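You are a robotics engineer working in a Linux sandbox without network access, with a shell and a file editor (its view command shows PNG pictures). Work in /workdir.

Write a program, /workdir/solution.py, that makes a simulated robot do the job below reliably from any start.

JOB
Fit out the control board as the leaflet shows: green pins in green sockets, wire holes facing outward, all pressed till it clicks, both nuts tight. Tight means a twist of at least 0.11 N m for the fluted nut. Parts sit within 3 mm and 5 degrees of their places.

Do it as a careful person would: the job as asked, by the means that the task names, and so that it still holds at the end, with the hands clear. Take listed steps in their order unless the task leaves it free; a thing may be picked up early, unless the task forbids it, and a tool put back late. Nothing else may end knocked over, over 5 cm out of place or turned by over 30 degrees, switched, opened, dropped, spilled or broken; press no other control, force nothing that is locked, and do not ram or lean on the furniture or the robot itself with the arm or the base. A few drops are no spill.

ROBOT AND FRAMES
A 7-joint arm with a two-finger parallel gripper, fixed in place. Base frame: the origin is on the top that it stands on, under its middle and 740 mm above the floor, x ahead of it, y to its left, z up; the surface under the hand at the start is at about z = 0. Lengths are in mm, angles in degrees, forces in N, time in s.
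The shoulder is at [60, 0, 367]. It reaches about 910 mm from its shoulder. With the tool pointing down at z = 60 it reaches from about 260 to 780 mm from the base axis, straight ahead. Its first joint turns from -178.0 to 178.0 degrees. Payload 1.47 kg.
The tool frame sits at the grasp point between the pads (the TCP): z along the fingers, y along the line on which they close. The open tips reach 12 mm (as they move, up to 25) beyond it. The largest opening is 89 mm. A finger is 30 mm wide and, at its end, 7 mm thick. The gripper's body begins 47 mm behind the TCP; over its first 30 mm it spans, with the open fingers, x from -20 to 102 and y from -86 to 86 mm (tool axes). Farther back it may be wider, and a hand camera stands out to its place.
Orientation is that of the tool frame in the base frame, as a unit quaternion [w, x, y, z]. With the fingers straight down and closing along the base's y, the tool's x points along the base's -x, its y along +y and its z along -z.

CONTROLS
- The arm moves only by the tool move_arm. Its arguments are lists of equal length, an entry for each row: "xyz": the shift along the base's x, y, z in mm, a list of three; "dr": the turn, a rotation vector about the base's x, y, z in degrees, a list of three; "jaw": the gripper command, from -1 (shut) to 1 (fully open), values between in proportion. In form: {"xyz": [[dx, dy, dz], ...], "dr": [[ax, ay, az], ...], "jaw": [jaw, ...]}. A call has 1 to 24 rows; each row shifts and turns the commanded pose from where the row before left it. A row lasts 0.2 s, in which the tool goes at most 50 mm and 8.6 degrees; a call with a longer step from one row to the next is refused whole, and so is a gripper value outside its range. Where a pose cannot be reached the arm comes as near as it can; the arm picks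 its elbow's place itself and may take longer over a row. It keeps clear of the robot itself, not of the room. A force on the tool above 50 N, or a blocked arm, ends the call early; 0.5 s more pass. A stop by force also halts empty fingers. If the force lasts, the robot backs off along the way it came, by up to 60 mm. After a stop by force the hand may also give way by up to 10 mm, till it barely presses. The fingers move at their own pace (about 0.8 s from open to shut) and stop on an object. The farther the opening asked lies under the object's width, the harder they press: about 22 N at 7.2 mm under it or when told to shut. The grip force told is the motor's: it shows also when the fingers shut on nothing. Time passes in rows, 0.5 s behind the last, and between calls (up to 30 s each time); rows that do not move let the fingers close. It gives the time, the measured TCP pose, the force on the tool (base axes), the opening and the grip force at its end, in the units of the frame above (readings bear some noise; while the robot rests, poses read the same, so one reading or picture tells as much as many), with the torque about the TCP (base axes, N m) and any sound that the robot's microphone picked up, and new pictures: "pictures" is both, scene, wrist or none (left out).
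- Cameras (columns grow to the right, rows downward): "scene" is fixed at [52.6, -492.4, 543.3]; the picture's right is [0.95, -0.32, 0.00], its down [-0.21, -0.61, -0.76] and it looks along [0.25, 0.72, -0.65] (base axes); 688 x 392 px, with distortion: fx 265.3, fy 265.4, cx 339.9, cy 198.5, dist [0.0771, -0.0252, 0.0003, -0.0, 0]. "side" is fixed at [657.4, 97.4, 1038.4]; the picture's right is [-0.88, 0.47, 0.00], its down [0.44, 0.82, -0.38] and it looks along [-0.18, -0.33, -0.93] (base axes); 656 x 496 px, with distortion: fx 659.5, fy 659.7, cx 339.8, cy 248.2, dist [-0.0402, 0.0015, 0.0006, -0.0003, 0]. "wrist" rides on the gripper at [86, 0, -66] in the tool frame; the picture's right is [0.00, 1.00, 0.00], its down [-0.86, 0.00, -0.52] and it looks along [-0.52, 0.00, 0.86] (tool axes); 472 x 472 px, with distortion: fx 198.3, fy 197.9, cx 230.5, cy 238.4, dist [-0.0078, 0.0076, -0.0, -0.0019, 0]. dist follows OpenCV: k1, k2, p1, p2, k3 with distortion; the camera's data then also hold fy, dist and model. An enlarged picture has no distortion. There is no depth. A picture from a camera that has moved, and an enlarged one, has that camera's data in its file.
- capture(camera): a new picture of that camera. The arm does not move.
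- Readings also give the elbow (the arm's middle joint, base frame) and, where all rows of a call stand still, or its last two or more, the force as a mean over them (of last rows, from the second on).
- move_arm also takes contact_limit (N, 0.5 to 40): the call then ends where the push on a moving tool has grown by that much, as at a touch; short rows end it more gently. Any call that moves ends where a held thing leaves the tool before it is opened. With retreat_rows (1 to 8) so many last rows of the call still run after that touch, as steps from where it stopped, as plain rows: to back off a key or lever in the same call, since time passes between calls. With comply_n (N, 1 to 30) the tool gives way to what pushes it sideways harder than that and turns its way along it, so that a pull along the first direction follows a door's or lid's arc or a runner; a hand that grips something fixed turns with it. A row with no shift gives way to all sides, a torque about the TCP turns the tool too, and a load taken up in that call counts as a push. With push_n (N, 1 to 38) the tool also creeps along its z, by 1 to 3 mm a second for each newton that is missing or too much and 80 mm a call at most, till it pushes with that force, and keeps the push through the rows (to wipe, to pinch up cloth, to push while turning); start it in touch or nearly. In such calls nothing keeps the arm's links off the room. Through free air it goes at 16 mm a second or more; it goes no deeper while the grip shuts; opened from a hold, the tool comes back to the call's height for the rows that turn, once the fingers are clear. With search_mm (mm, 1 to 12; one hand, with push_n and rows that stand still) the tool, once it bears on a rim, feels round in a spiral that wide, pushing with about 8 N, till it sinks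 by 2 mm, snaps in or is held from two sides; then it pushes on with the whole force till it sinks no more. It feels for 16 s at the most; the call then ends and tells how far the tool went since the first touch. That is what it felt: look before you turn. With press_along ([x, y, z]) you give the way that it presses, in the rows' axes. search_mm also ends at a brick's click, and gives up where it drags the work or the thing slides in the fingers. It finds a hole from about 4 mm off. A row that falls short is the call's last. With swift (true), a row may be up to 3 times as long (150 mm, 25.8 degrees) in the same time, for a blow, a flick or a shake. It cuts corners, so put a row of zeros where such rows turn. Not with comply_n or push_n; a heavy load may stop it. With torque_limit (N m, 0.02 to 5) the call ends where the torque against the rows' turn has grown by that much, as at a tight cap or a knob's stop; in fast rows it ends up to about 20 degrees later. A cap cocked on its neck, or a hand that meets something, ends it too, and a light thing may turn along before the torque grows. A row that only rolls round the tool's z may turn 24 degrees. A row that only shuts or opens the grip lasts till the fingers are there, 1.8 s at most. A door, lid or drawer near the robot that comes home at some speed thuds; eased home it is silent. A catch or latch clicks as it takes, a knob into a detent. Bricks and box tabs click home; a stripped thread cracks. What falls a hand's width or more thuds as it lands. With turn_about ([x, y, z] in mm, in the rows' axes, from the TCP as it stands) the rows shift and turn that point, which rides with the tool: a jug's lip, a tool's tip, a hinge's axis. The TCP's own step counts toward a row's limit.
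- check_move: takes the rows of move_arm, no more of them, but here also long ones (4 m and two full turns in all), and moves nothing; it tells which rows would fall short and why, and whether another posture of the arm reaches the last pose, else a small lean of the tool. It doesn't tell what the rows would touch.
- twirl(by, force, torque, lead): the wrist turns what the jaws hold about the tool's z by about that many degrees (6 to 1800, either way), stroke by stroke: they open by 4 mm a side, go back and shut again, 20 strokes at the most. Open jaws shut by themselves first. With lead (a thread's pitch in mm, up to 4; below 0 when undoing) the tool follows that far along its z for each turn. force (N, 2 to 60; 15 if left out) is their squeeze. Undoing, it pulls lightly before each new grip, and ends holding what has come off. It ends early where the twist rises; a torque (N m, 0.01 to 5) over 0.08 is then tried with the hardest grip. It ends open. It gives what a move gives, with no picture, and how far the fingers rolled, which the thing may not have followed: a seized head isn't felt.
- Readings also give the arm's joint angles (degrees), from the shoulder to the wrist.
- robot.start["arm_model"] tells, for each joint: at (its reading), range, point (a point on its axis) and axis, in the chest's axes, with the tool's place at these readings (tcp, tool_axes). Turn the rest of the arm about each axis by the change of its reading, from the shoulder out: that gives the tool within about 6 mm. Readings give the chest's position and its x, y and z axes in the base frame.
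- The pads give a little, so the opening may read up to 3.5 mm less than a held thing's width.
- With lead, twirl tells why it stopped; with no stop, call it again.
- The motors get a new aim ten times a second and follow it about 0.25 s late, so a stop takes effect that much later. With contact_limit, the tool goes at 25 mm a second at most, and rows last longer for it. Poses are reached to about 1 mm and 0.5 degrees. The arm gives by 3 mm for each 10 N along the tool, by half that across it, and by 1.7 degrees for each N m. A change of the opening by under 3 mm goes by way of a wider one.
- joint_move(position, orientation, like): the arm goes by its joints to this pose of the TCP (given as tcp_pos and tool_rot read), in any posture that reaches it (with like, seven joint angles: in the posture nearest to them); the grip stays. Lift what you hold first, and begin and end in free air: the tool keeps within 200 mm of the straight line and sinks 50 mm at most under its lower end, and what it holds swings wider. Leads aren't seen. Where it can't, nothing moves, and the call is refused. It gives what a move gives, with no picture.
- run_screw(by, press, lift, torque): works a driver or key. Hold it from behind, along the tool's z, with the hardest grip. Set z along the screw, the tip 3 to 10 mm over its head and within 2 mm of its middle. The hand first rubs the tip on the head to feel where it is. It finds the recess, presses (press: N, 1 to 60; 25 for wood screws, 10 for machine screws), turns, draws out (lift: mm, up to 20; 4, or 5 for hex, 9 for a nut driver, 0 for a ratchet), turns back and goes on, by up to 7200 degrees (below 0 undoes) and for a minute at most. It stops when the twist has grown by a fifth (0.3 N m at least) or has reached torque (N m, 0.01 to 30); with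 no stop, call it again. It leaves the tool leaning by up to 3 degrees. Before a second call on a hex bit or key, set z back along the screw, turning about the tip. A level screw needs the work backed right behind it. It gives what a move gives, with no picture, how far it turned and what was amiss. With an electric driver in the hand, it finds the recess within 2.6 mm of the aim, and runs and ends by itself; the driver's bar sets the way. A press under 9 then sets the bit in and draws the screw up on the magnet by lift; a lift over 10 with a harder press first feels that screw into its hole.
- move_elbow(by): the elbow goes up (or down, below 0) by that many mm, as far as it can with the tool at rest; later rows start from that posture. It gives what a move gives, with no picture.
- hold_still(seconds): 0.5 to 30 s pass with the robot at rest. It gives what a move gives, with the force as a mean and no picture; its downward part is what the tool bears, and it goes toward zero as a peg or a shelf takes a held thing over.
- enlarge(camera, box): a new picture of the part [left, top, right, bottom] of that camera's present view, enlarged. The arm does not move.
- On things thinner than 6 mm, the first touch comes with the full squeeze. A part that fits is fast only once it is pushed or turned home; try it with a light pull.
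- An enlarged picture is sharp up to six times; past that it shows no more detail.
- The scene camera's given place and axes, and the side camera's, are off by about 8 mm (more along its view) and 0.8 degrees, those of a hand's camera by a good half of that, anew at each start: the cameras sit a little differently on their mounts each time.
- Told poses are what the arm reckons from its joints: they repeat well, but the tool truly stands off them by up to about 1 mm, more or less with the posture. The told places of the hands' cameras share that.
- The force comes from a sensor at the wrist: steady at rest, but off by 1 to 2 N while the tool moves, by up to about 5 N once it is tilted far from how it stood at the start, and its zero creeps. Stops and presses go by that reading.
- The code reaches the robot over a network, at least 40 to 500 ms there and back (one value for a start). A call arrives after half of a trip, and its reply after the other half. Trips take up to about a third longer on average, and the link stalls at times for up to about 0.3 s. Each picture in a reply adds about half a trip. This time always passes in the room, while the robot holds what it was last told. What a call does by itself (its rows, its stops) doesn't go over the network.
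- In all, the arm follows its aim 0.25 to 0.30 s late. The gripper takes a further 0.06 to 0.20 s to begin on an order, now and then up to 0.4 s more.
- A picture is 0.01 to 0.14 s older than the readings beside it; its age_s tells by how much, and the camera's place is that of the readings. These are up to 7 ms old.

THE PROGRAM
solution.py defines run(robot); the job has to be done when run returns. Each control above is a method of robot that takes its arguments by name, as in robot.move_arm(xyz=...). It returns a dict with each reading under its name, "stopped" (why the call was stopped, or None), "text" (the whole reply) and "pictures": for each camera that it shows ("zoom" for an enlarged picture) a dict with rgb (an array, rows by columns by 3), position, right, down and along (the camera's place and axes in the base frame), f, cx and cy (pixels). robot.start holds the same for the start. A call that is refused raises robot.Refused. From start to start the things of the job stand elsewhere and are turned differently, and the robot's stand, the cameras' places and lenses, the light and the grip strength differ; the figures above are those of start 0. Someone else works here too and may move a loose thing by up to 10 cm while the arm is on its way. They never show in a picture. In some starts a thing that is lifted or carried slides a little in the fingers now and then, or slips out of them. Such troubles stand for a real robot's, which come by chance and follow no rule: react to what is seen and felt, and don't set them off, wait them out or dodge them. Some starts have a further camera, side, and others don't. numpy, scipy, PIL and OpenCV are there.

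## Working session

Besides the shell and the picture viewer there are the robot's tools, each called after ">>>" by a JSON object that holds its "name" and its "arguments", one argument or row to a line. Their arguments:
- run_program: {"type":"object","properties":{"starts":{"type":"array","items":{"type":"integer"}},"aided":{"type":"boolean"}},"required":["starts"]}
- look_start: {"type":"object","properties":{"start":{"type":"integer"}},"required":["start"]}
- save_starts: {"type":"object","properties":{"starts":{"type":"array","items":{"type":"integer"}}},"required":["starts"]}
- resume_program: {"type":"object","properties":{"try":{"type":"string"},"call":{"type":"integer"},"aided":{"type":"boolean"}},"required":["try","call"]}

Start 0 reads:
time: 0.0
tcp_pos: [440.9, 141.3, 345.9]
tool_rot: [0.0, 0.0, 1.0, 0.0]
contact_force: [0.0, 0.0, 0.0]
moment: [0.0, 0.0, 0.0]
gripper_width: 89.0
gripper_force: 0.1
joint angles: [96.8, -35.3, -63.6, 125.4, -32.5, 74.8, -132.3]
elbow: [125.1, -143.1, 620.1]
chest position: [0.2, -0.2, 367.1]
chest axes: [[1.0, 0.0, 0.0], [0.0, 1.0, 0.0], [0.0, 0.0, 1.0]]
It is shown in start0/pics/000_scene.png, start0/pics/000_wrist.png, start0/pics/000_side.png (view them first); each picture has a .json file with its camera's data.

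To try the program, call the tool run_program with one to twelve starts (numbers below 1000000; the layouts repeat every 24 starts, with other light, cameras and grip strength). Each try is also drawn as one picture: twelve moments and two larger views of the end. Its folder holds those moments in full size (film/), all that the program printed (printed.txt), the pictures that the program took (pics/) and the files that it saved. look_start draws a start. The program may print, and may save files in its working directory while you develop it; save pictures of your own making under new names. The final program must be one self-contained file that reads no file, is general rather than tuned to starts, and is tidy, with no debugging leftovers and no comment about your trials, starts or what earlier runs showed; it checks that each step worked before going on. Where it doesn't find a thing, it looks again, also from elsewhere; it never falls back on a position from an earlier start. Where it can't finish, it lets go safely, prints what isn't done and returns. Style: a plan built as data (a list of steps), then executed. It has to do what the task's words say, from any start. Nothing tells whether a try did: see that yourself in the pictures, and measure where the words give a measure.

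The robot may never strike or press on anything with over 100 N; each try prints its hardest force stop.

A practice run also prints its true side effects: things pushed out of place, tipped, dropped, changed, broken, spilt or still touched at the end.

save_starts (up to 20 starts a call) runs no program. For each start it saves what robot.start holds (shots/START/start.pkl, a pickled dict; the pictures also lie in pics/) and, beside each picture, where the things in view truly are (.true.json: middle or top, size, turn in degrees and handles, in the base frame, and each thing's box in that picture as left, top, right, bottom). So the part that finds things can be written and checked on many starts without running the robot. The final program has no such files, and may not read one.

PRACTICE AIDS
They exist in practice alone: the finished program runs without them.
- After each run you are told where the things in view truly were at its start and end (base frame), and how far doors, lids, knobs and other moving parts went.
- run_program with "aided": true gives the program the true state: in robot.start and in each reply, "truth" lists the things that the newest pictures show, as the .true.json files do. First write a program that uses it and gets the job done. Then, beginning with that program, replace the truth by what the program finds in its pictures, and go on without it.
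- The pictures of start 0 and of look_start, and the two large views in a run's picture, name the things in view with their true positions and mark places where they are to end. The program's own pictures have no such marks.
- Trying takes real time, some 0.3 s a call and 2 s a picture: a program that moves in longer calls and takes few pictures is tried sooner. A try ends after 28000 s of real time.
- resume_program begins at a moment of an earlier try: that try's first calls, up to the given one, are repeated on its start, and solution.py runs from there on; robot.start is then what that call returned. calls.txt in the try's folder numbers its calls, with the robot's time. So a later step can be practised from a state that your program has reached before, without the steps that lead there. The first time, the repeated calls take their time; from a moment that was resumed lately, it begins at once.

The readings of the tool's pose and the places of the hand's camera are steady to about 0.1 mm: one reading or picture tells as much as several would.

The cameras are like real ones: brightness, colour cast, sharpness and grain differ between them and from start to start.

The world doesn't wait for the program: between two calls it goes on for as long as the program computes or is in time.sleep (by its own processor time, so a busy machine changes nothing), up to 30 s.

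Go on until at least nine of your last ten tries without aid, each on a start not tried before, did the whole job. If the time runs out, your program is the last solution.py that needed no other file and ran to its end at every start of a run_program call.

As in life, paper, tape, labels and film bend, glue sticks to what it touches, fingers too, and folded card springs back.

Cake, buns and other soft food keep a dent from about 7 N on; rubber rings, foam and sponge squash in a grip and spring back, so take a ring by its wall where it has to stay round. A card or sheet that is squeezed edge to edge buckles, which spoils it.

```bash
cd /workdir; ls -laR . | head -50; cat start0/pics/*.json; nproc; free -g; python3 -c "import cv2, scipy, numpy; print(cv2.__version__, scipy.__version__, numpy.__version__)"; pip list 2>/dev/null
```

```text
.:
total 16
drwxr-xr-x  4 agent agent 4096 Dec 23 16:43 .
drwxr-xr-x 22 root  root  4096 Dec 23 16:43 ..
drwxr-xr-x  2 agent agent 4096 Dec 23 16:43 pics
drwxr-xr-x  3 agent agent 4096 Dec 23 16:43 start0

./pics:
total 8
drwxr-xr-x 2 agent agent 4096 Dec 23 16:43 .
drwxr-xr-x 4 agent agent 4096 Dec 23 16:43 ..

./start0:
total 12
drwxr-xr-x 3 agent agent 4096 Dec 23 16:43 .
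drwxr-xr-x 4 agent agent 4096 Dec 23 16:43 ..
drwxr-xr-x 2 agent agent 4096 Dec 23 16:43 pics

./start0/pics:
total 1184
drwxr-xr-x 2 agent agent   4096 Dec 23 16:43 .
drwxr-xr-x 3 agent agent   4096 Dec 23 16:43 ..
-rw-r--r-- 1 agent agent    270 Jan  1  1970 000_scene.json
-rw-r--r-- 1 agent agent 401240 Jan  1  1970 000_scene.png
-rw-r--r-- 1 agent agent    274 Jan  1  1970 000_side.json
-rw-r--r-- 1 agent agent 520091 Jan  1  1970 000_side.png
-rw-r--r-- 1 agent agent    270 Jan  1  1970 000_wrist.json
-rw-r--r-- 1 agent agent 269084 Jan  1  1970 000_wrist.png
{"position": [52.6, -492.4, 543.3], "right": [0.947, -0.3214, 0.0], "down": [-0.2074, -0.6111, -0.7639], "along": [0.2455, 0.7234, -0.6453], "f": 265.3, "cx": 339.9, "cy": 198.5, "fy": 265.4, "dist": [0.0771, -0.0252, 0.0003, -0.0, 0], "model": "radial", "age_s": 0.018}{"position": [657.4, 97.4, 1038.4], "right": [-0.8817, 0.4718, 0.0], "down": [0.4371, 0.8168, -0.3766], "along": [-0.1777, -0.3321, -0.9264], "f": 659.5, "cx": 339.8, "cy": 248.2, "fy": 659.7, "dist": [-0.0402, 0.0015, 0.0006, -0.0003, 0], "model": "radial", "age_s": 0.028}{"position": [353.8, 141.4, 412.6], "right": [0.0008, 1.0, -0.0014], "down": [0.8557, 0.0001, 0.5174], "along": [0.5174, -0.0016, -0.8557], "f": 198.3, "cx": 230.5, "cy": 238.4, "fy": 197.9, "dist": [-0.0078, 0.0076, -0.0, -0.0019, 0], "model": "radial", "age_s": 0.036}2
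               total        used        free      shared  buff/cache   available
Mem:               3           0           3           0           0           3
Swap:              0           0           0
4.12.0 1.16.1 2.3.5
```

View /workdir/start0/pics/000_scene.png

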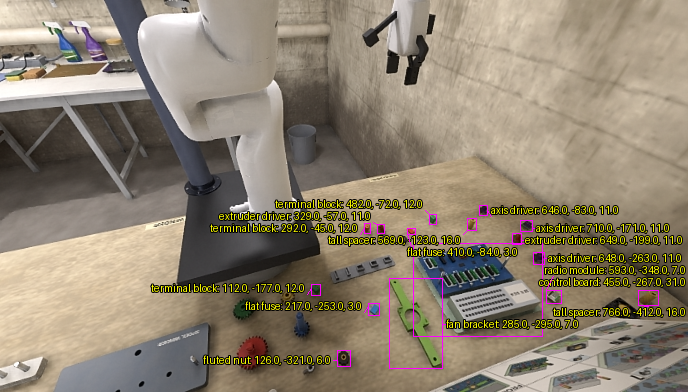

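View /workdir/start0/pics/000_wrist.png

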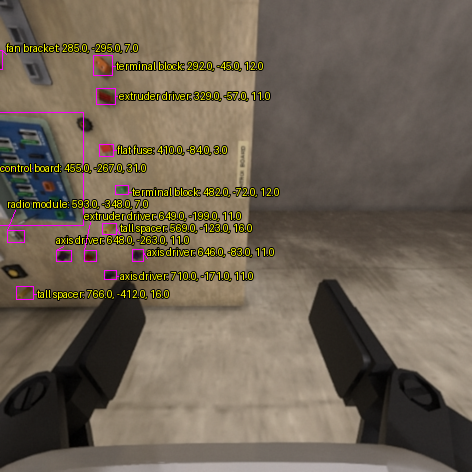

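View /workdir/start0/pics/000_side.png

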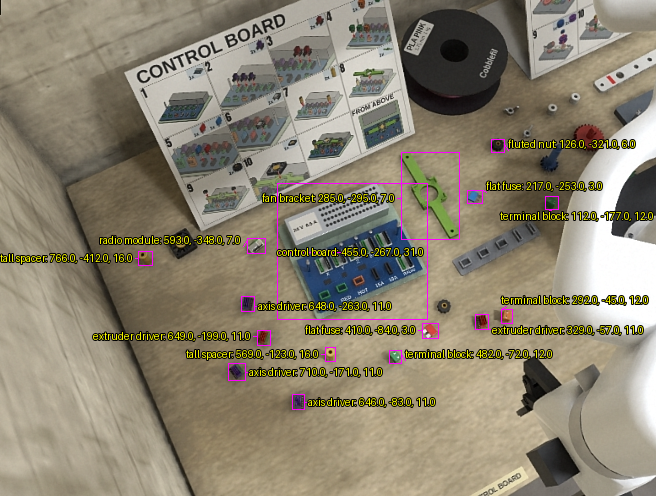

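>>> {"name": "save_starts", "arguments": {
  "starts": [0,1,2,3,4,5,6,7,8,9,10,11]
}}

```text
shots/0: start.pkl, pics/000_scene.true.json, pics/000_wrist.true.json, pics/000_side.true.json
shots/1: start.pkl, pics/000_scene.true.json, pics/000_wrist.true.json, pics/000_side.true.json
shots/2: start.pkl, pics/000_scene.true.json, pics/000_wrist.true.json, pics/000_side.true.json
shots/3: start.pkl, pics/000_scene.true.json, pics/000_wrist.true.json, pics/000_side.true.json
shots/4: start.pkl, pics/000_scene.true.json, pics/000_wrist.true.json, pics/000_side.true.json
shots/5: start.pkl, pics/000_scene.true.json, pics/000_wrist.true.json, pics/000_side.true.json
shots/6: start.pkl, pics/000_scene.true.json, pics/000_wrist.true.json, pics/000_side.true.json
shots/7: start.pkl, pics/000_scene.true.json, pics/000_wrist.true.json, pics/000_side.true.json
shots/8: start.pkl, pics/000_scene.true.json, pics/000_wrist.true.json, pics/000_side.true.json
shots/9: start.pkl, pics/000_scene.true.json, pics/000_wrist.true.json, pics/000_side.true.json
shots/10: start.pkl, pics/000_scene.true.json, pics/000_wrist.true.json, pics/000_side.true.json
shots/11: start.pkl, pics/000_scene.true.json, pics/000_wrist.true.json, pics/000_side.true.json
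```

```bash
cd /workdir; cat > solution.py <<'EOF'
import pickle
def run(robot):
    print(robot.start['text'])
    print({k:v for k,v in robot.start.items() if k not in ('pictures','text')})
    for box in ([120,0,420,230],[130,60,230,150],[195,35,295,125],[255,15,355,105],[320,0,420,90],[150,115,250,205],[215,95,315,185],[275,70,375,160],[330,55,430,145],[180,150,280,240],[245,135,345,225],[270,175,435,325],[300,230,380,310],[360,220,440,300]):
        r=robot.enlarge(camera='side',box=box)
        print(r['text'], r['pictures']['zoom']['rgb'].shape)
EOF
```

```text
(no output)
```

>>> {"name": "run_program", "arguments": {
  "starts": [0],
  "aided": true
}}

```text
start 0: the program ran to its end; ended at 2 s after 14 calls; force stops 0; side effects: none; picture: runs/002_start0/film.png
truly, at the start (base frame, mm): control board middle [455.0, -267.0, 31.0], turned 176.0 degrees; tall spacer middle [569.0, -123.0, 16.0], turned 70.0 degrees; tall spacer middle [766.0, -412.0, 16.0], turned -148.0 degrees; fan bracket middle [285.0, -295.0, 7.0], turned -92.0 degrees; axis driver middle [648.0, -263.0, 11.0], turned 144.0 degrees; axis driver middle [646.0, -83.0, 11.0], turned 150.0 degrees; axis driver middle [710.0, -171.0, 11.0], turned 11.0 degrees; extruder driver middle [649.0, -199.0, 11.0], turned -46.0 degrees; extruder driver middle [329.0, -57.0, 11.0], turned -19.0 degrees; radio module middle [593.0, -348.0, 7.0], turned 104.0 degrees; terminal block middle [112.0, -177.0, 12.0], turned -62.0 degrees; terminal block middle [482.0, -72.0, 12.0], turned 101.0 degrees; terminal block middle [292.0, -45.0, 12.0], turned -133.0 degrees; flat fuse middle [217.0, -253.0, 3.0], turned -57.0 degrees; flat fuse middle [410.0, -84.0, 3.0], turned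 -171.0 degrees; fluted nut middle [126.0, -321.0, 6.0], turned -53.0 degrees
truly, at the end (base frame, mm): control board middle [455.0, -267.0, 31.0], turned 176.0 degrees; tall spacer middle [569.0, -123.0, 16.0], turned 70.0 degrees; tall spacer middle [766.0, -412.0, 16.0], turned -148.0 degrees; fan bracket middle [285.0, -295.0, 7.0], turned -92.0 degrees; axis driver middle [648.0, -263.0, 11.0], turned 144.0 degrees; axis driver middle [646.0, -83.0, 11.0], turned 150.0 degrees; axis driver middle [710.0, -171.0, 11.0], turned 11.0 degrees; extruder driver middle [649.0, -199.0, 11.0], turned -46.0 degrees; extruder driver middle [329.0, -57.0, 11.0], turned -19.0 degrees; radio module middle [593.0, -348.0, 7.0], turned 104.0 degrees; terminal block middle [112.0, -177.0, 12.0], turned -62.0 degrees; terminal block middle [482.0, -72.0, 12.0], turned 101.0 degrees; terminal block middle [292.0, -45.0, 12.0], turned -133.0 degrees; flat fuse middle [217.0, -253.0, 3.0], turned -57.0 degrees; flat fuse middle [410.0, -84.0, 3.0], turned -171.0 degrees; fluted nut middle [126.0, -321.0, 6.0], turned -53.0 degrees
593.0, -348.0, 7.0], 'size': [17.0, 25.0, 14.0], 'yaw': 104.0, 'tilt': 0, 'foot_top_z': [0.0, 14.0]}, {'name': 'terminal block', 'centre': [112.0, -177.0, 12.0], 'size': [16.0, 12.0, 23.0], 'yaw': -62.0, 'tilt': 0, 'foot_top_z': [0.0, 23.0]}, {'name': 'terminal block', 'centre': [482.0, -72.0, 12.0], 'size': [16.0, 12.0, 23.0], 'yaw': 101.0, 'tilt': 0, 'foot_top_z': [0.0, 23.0]}, {'name': 'terminal block', 'centre': [292.0, -45.0, 12.0], 'size': [16.0, 12.0, 23.0], 'yaw': -133.0, 'tilt': 0, 'foot_top_z': [0.0, 23.0]}, {'name': 'flat fuse', 'centre': [217.0, -253.0, 3.0], 'size': [5.0, 19.0, 19.0], 'yaw': -57.0, 'tilt': 90, 'foot_top_z': [0.0, 5.0]},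 {'name': 'flat fuse', 'centre': [410.0, -84.0, 3.0], 'size': [5.0, 19.0, 19.0], 'yaw': -171.0, 'tilt': 90, 'foot_top_z': [0.0, 5.0]}, {'name': 'fluted nut', 'centre': [126.0, -321.0, 6.0], 'size': [21.0, 21.0, 11.0], 'yaw': -53.0, 'tilt': 0, 'foot_top_z': [0.0, 11.0]}], 'arm_model': {'at': [96.85, -35.28, -63.61, 125.35, -32.46, 74.78, -132.32], 'range': [[-175.0, 175.0], [-116.0, 118.0], [-175.0, 175.0], [-3.0, 181.0], [-175.0, 175.0], [-95.0, 178.0], [-175.0, 175.0]], 'point': [[60.0, 0.0, 0.0], [60.0, 0.0, 0.0], [80.2, -168.0, 239.2], [124.6, -143.5, 252.7], [389.6, 85.3, 225.8], [389.6, 85.3, 225.8], [440.8, 141.4, 128.7]], 'axis': [[0.0, 0.0, 1.0], [-0.9929, -0.1192, 0.0], [0.0688, -0.5734, 0.8164], [-0.5286, 0.673, 0.5173], [0.6503, 0.7128, -0.2629], [-0.7389, 0.6738, -0.0006], [0.0002, -0.0006, -1.0]], 'slides': [False, False, False, False, False, False, False], 'tcp': [440.9, 141.3, -21.1], 'tool_axes': [[-1.0, 0.0007, -0.0002], [0.0007, 1.0, -0.0006], [0.0002, -0.0006, -1.0]]}}
2.16 times; it has an f, cx and cy of its own (502, 656, 3)
5.50 times; it has an f, cx and cy of its own (502, 656, 3)
5.50 times; it has an f, cx and cy of its own (502, 656, 3)
5.51 times; it has an f, cx and cy of its own (502, 656, 3)
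5.49 times; it has an f, cx and cy of its own (502, 656, 3)
5.53 times; it has an f, cx and cy of its own (502, 656, 3)
5.54 times; it has an f, cx and cy of its own (502, 656, 3)
5.54 times; it has an f, cx and cy of its own (502, 656, 3)
5.53 times; it has an f, cx and cy of its own (502, 656, 3)
5.56 times; it has an f, cx and cy of its own (502, 656, 3)
5.56 times; it has an f, cx and cy of its own (502, 656, 3)
3.34 times; it has an f, cx and cy of its own (502, 656, 3)
6.27 times; it has an f, cx and cy of its own (502, 656, 3)
6.27 times; it has an f, cx and cy of its own (502, 656, 3)
```

```bash
cd /workdir; ls -R runs | head -60; head -c 3000 runs/002_start0/printed.txt; cat shots/0/pics/000_side.true.json
```

```text
runs:
002_start0

runs/002_start0:
calls.txt
film
film.png
pics
printed.txt
solution.py

runs/002_start0/film:
00_0s.png
01_0s.png
02_0s.png
03_0s.png
04_0s.png
05_0s.png
06_2s.png
07_2s.png
08_2s.png
09_2s.png
10_2s.png
11_2s.png

runs/002_start0/pics:
000_scene.json
000_scene.png
000_side.json
000_side.png
000_wrist.json
000_wrist.png
001_zoom.json
001_zoom.png
002_zoom.json
002_zoom.png
003_zoom.json
003_zoom.png
004_zoom.json
004_zoom.png
005_zoom.json
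005_zoom.png
006_zoom.json
006_zoom.png
007_zoom.json
007_zoom.png
008_zoom.json
008_zoom.png
009_zoom.json
009_zoom.png
010_zoom.json
010_zoom.png
011_zoom.json
011_zoom.png
012_zoom.json
012_zoom.png
013_zoom.json
013_zoom.png
014_zoom.json
014_zoom.png
time: 0.0
tcp_pos: [440.9, 141.3, 345.9]
tool_rot: [0.0, 0.0, 1.0, 0.0]
contact_force: [0.0, 0.0, 0.0]
moment: [0.0, 0.0, 0.0]
gripper_width: 89.0
gripper_force: 0.1
joint angles: [96.8, -35.3, -63.6, 125.4, -32.5, 74.8, -132.3]
elbow: [125.1, -143.1, 620.1]
chest position: [0.2, -0.2, 367.1]
chest axes: [[1.0, 0.0, 0.0], [0.0, 1.0, 0.0], [0.0, 0.0, 1.0]]
{'stopped': None, 'time': 0.0, 'tcp_pos': [440.9, 141.3, 345.9], 'tool_rot': [0.0, 0.0, 1.0, 0.0], 'contact_force': [0.0, 0.0, 0.0], 'moment': [0.0, 0.0, 0.0], 'gripper_width': 89.0, 'gripper_force': 0.1, 'joint angles': [96.8, -35.3, -63.6, 125.4, -32.5, 74.8, -132.3], 'elbow': [125.1, -143.1, 620.1], 'chest position': [0.2, -0.2, 367.1], 'chest axes': [[1.0, 0.0, 0.0], [0.0, 1.0, 0.0], [0.0, 0.0, 1.0]], 'truth': [{'name': 'control board', 'centre': [455.0, -267.0, 31.0], 'size': [200.0, 180.0, 62.0], 'yaw': 176.0, 'tilt': 0, 'foot_top_z': [0.0, 62.0]}, {'name': 'tall spacer', 'centre': [569.0, -123.0, 16.0], 'size': [14.0, 14.0, 32.0], 'yaw': 70.0, 'tilt': 0, 'foot_top_z': [0.0, 32.0]}, {'name': 'tall spacer', 'centre': [766.0, -412.0, 16.0], 'size': [14.0, 14.0, 32.0], 'yaw': -148.0, 'tilt': 0, 'foot_top_z': [0.0, 32.0]}, {'name': 'fan bracket', 'centre': [285.0, -295.0, 7.0], 'size': [178.0, 46.0, 13.0], 'yaw': -92.0, 'tilt': 0, 'foot_top_z': [0.0, 13.0]}, {'name': 'axis driver', 'centre': [648.0, -263.0, 11.0], 'size': [17.0, 20.0, 22.0], 'yaw': 144.0, 'tilt': 0, 'foot_top_z': [0.0, 22.0]}, {'name': 'axis driver', 'centre': [646.0, -83.0, 11.0], 'size': [17.0, 20.0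, 22.0], 'yaw': 150.0, 'tilt': 0, 'foot_top_z': [0.0, 22.0]}, {'name': 'axis driver', 'centre': [710.0, -171.0, 11.0], 'size': [17.0, 20.0, 22.0], 'yaw': 11.0, 'tilt': 0, 'foot_top_z': [0.0, 22.0]}, {'name': 'extruder driver', 'centre': [649.0, -199.0, 11.0], 'size': [17.0, 20.0, 22.0], 'yaw': -46.0, 'tilt': 0, 'foot_top_z': [0.0, 22.0]}, {'name': 'extruder driver', 'centre': [329.0, -57.0, 11.0], 'size': [17.0, 20.0, 22.0], 'yaw': -19.0, 'tilt': 0, 'foot_top_z': [0.0, 22.0]}, {'name': 'radio module', 'centre': [593.0, -348.0, 7.0], 'size': [17.0, 25.0, 14.0], 'yaw': 104.0, 'tilt': 0, 'foot_top_z': [0.0, 14.0]}, {'name': 'terminal block', 'centre': [112.0, -177.0, 12.0], 'size': [16.0, 12.0, 23.0], 'yaw': -62.0, 'tilt': 0, 'foot_top_z': [0.0, 23.0]}, {'name': 'terminal block', 'centre': [482.0, -72.0, 12.0], 'size': [16.0, 12.0, 23.0], 'yaw': 101.0, 'tilt': 0, 'foot_top_z': [0.0, 23.0]}, {'name': 'terminal block', 'centre': [292.0, -45.0, 12.0], 'size': [16.0, 12.0, 23.0], 'yaw': -133.0, 'tilt': 0, 'foot_top_z': [0.0, 23.0]}, {'name': 'flat fuse', 'centre': [217.0, -253.0, 3.0], 'size': [5.0, 19.0, 19.0], 'yaw': -57.0, 'tilt': 90, 'foot_top_z': [0.0, 5.0]}, {'name': 'flat fuse', 'centre': [410.0, -84.0, 3.0], 'size': [5.0, 19.0, 19.0], 'yaw': -171.0, 'tilt': 90, 'foot_top_z': [0.0, 5.0]}, {'name': 'fluted nut', 'centre': [126.0, -321.0, 6.0], 'size': [21.0, 21.0, 11.0], 'yaw': -53.0, 'tilt': 0, 'foot_top_z': [0.0, 11.0]}], 'arm_mo{"time_s": 0.0, "things": [{"name": "control board", "centre": [455.0, -267.0, 31.0], "size": [200.0, 180.0, 62.0], "yaw": 176.0, "tilt": 0, "foot_top_z": [0.0, 62.0], "box": [277, 183, 427, 319]}, {"name": "tall spacer", "centre": [569.0, -123.0, 16.0], "size": [14.0, 14.0, 32.0], "yaw": 70.0, "tilt": 0, "foot_top_z": [0.0, 32.0], "box": [325,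 347, 335, 361]}, {"name": "tall spacer", "centre": [766.0, -412.0, 16.0], "size": [14.0, 14.0, 32.0], "yaw": -148.0, "tilt": 0, "foot_top_z": [0.0, 32.0], "box": [138, 251, 152, 265]}, {"name": "fan bracket", "centre": [285.0, -295.0, 7.0], "size": [178.0, 46.0, 13.0], "yaw": -92.0, "tilt": 0, "foot_top_z": [0.0, 13.0], "box": [401, 152, 459, 239]}, {"name": "axis driver", "centre": [648.0, -263.0, 11.0], "size": [17.0, 20.0, 22.0], "yaw": 144.0, "tilt": 0, "foot_top_z": [0.0, 22.0], "box": [241, 296, 254, 311]}, {"name": "axis driver", "centre": [646.0, -83.0, 11.0], "size": [17.0, 20.0, 22.0], "yaw": 150.0, "tilt": 0, "foot_top_z": [0.0, 22.0], "box": [292, 394, 304, 409]}, {"name": "axis driver", "centre": [710.0, -171.0, 11.0], "size": [17.0, 20.0, 22.0], "yaw": 11.0, "tilt": 0, "foot_top_z": [0.0, 22.0], "box": [228, 363, 245, 380]}, {"name": "extruder driver", "centre": [649.0, -199.0, 11.0], "size": [17.0, 20.0, 22.0], "yaw": -46.0, "tilt": 0, "foot_top_z": [0.0, 22.0], "box": [257, 330, 270, 345]}, {"name": "extruder driver", "centre": [329.0, -57.0, 11.0], "size": [17.0, 20.0, 22.0], "yaw": -19.0, "tilt": 0, "foot_top_z": [0.0, 22.0], "box": [475, 314, 488, 329]}, {"name": "radio module", "centre": [593.0, -348.0, 7.0], "size": [17.0, 25.0, 14.0], "yaw": 104.0, "tilt": 0, "foot_top_z": [0.0, 14.0], "box": [247, 238, 265, 253]}, {"name": "terminal block", "centre": [112.0, -177.0, 12.0], "size": [16.0, 12.0, 23.0], "yaw": -62.0, "tilt": 0, "foot_top_z": [0.0, 23.0], "box": [545, 196, 558, 209]}, {"name": "terminal block", "centre": [482.0, -72.0, 12.0], "size": [16.0, 12.0, 23.0], "yaw": 101.0, "tilt": 0, "foot_top_z": [0.0, 23.0], "box": [389, 350, 401, 363]}, {"name": "terminal block", "centre": [292.0, -45.0, 12.0], "size": [16.0, 12.0, 23.0], "yaw": -133.0,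 "tilt": 0, "foot_top_z": [0.0, 23.0], "box": [501, 309, 512, 323]}, {"name": "flat fuse", "centre": [217.0, -253.0, 3.0], "size": [5.0, 19.0, 19.0], "yaw": -57.0, "tilt": 90, "foot_top_z": [0.0, 5.0], "box": [467, 190, 482, 203]}, {"name": "flat fuse", "centre": [410.0, -84.0, 3.0], "size": [5.0, 19.0, 19.0], "yaw": -171.0, "tilt": 90, "foot_top_z": [0.0, 5.0], "box": [422, 323, 438, 338]}, {"name": "fluted nut", "centre": [126.0, -321.0, 6.0], "size": [21.0, 21.0, 11.0], "yaw": -53.0, "tilt": 0, "foot_top_z": [0.0, 11.0], "box": [491, 139, 504, 152]}]}
```

View /workdir/runs/002_start0/pics/001_zoom.png

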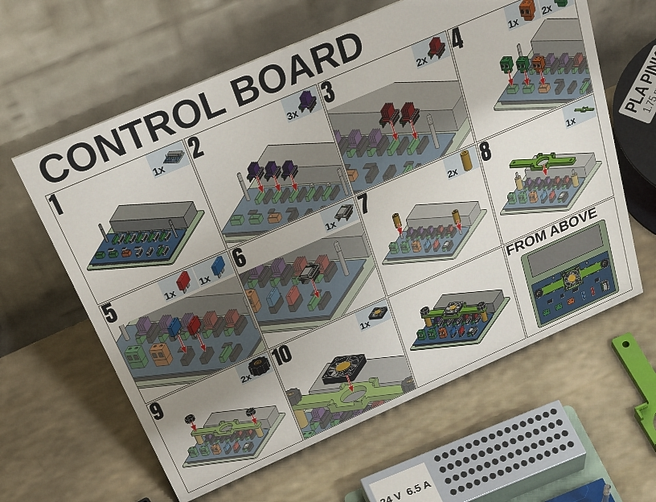

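View /workdir/runs/002_start0/pics/012_zoom.png

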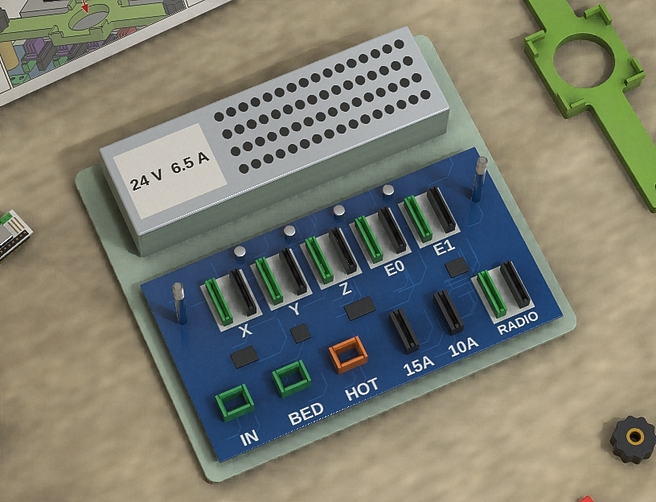

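View /workdir/runs/002_start0/film.png

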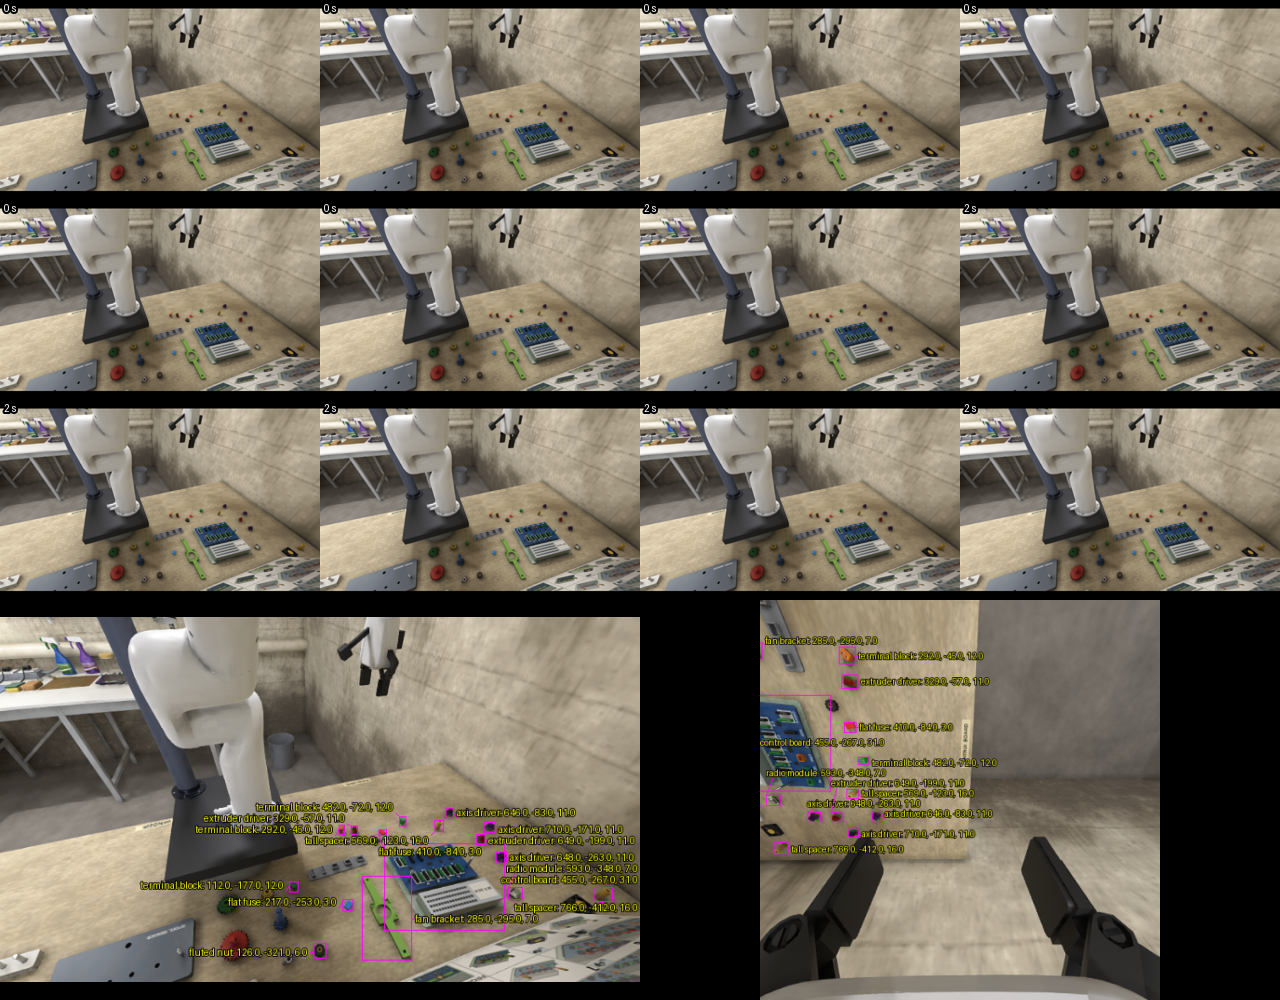

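```bash
cd /workdir; mkdir -p tmp; cat > mont.py <<'EOF'
import sys, cv2, numpy as np
def mont(files,out,cols=2,scale=1.0,label=True):
    ims=[cv2.imread(f) if isinstance(f,str) else f for f in files]
    ims=[cv2.resize(i,None,fx=scale,fy=scale,interpolation=cv2.INTER_AREA if scale<1 else cv2.INTER_CUBIC) for i in ims]
    h=max(i.shape[0] for i in ims); w=max(i.shape[1] for i in ims)
    rows=(len(ims)+cols-1)//cols
    M=np.zeros((rows*h,cols*w,3),np.uint8)
    for k,i in enumerate(ims):
        r,c=divmod(k,cols); M[r*h:r*h+i.shape[0],c*w:c*w+i.shape[1]]=i
        if label and isinstance(files[k],str):
            p=files[k].split('/'); t=(p[-3] if len(p)>2 else '')+'/'+p[-1][:-4]
            cv2.putText(M,t,(c*w+3,r*h+12),0,0.4,(0,255,255),1)
    cv2.imwrite(out,M)
if __name__=='__main__':
    mont(sys.argv[4:],sys.argv[1],int(sys.argv[2]),float(sys.argv[3]))
EOF
P=runs/002_start0/pics; python3 mont.py tmp/a.png 2 1 $P/00{3,4,5,6}_zoom.png; python3 mont.py tmp/b.png 2 1 $P/00{7,8,9}_zoom.png $P/01{0,1,3}_zoom.png; python3 mont.py tmp/c.png 3 0.8 shots/{0,1,2,3,4,5,6,7,8,9,10,11}/pics/000_scene.png
```

```text
(no output)
```

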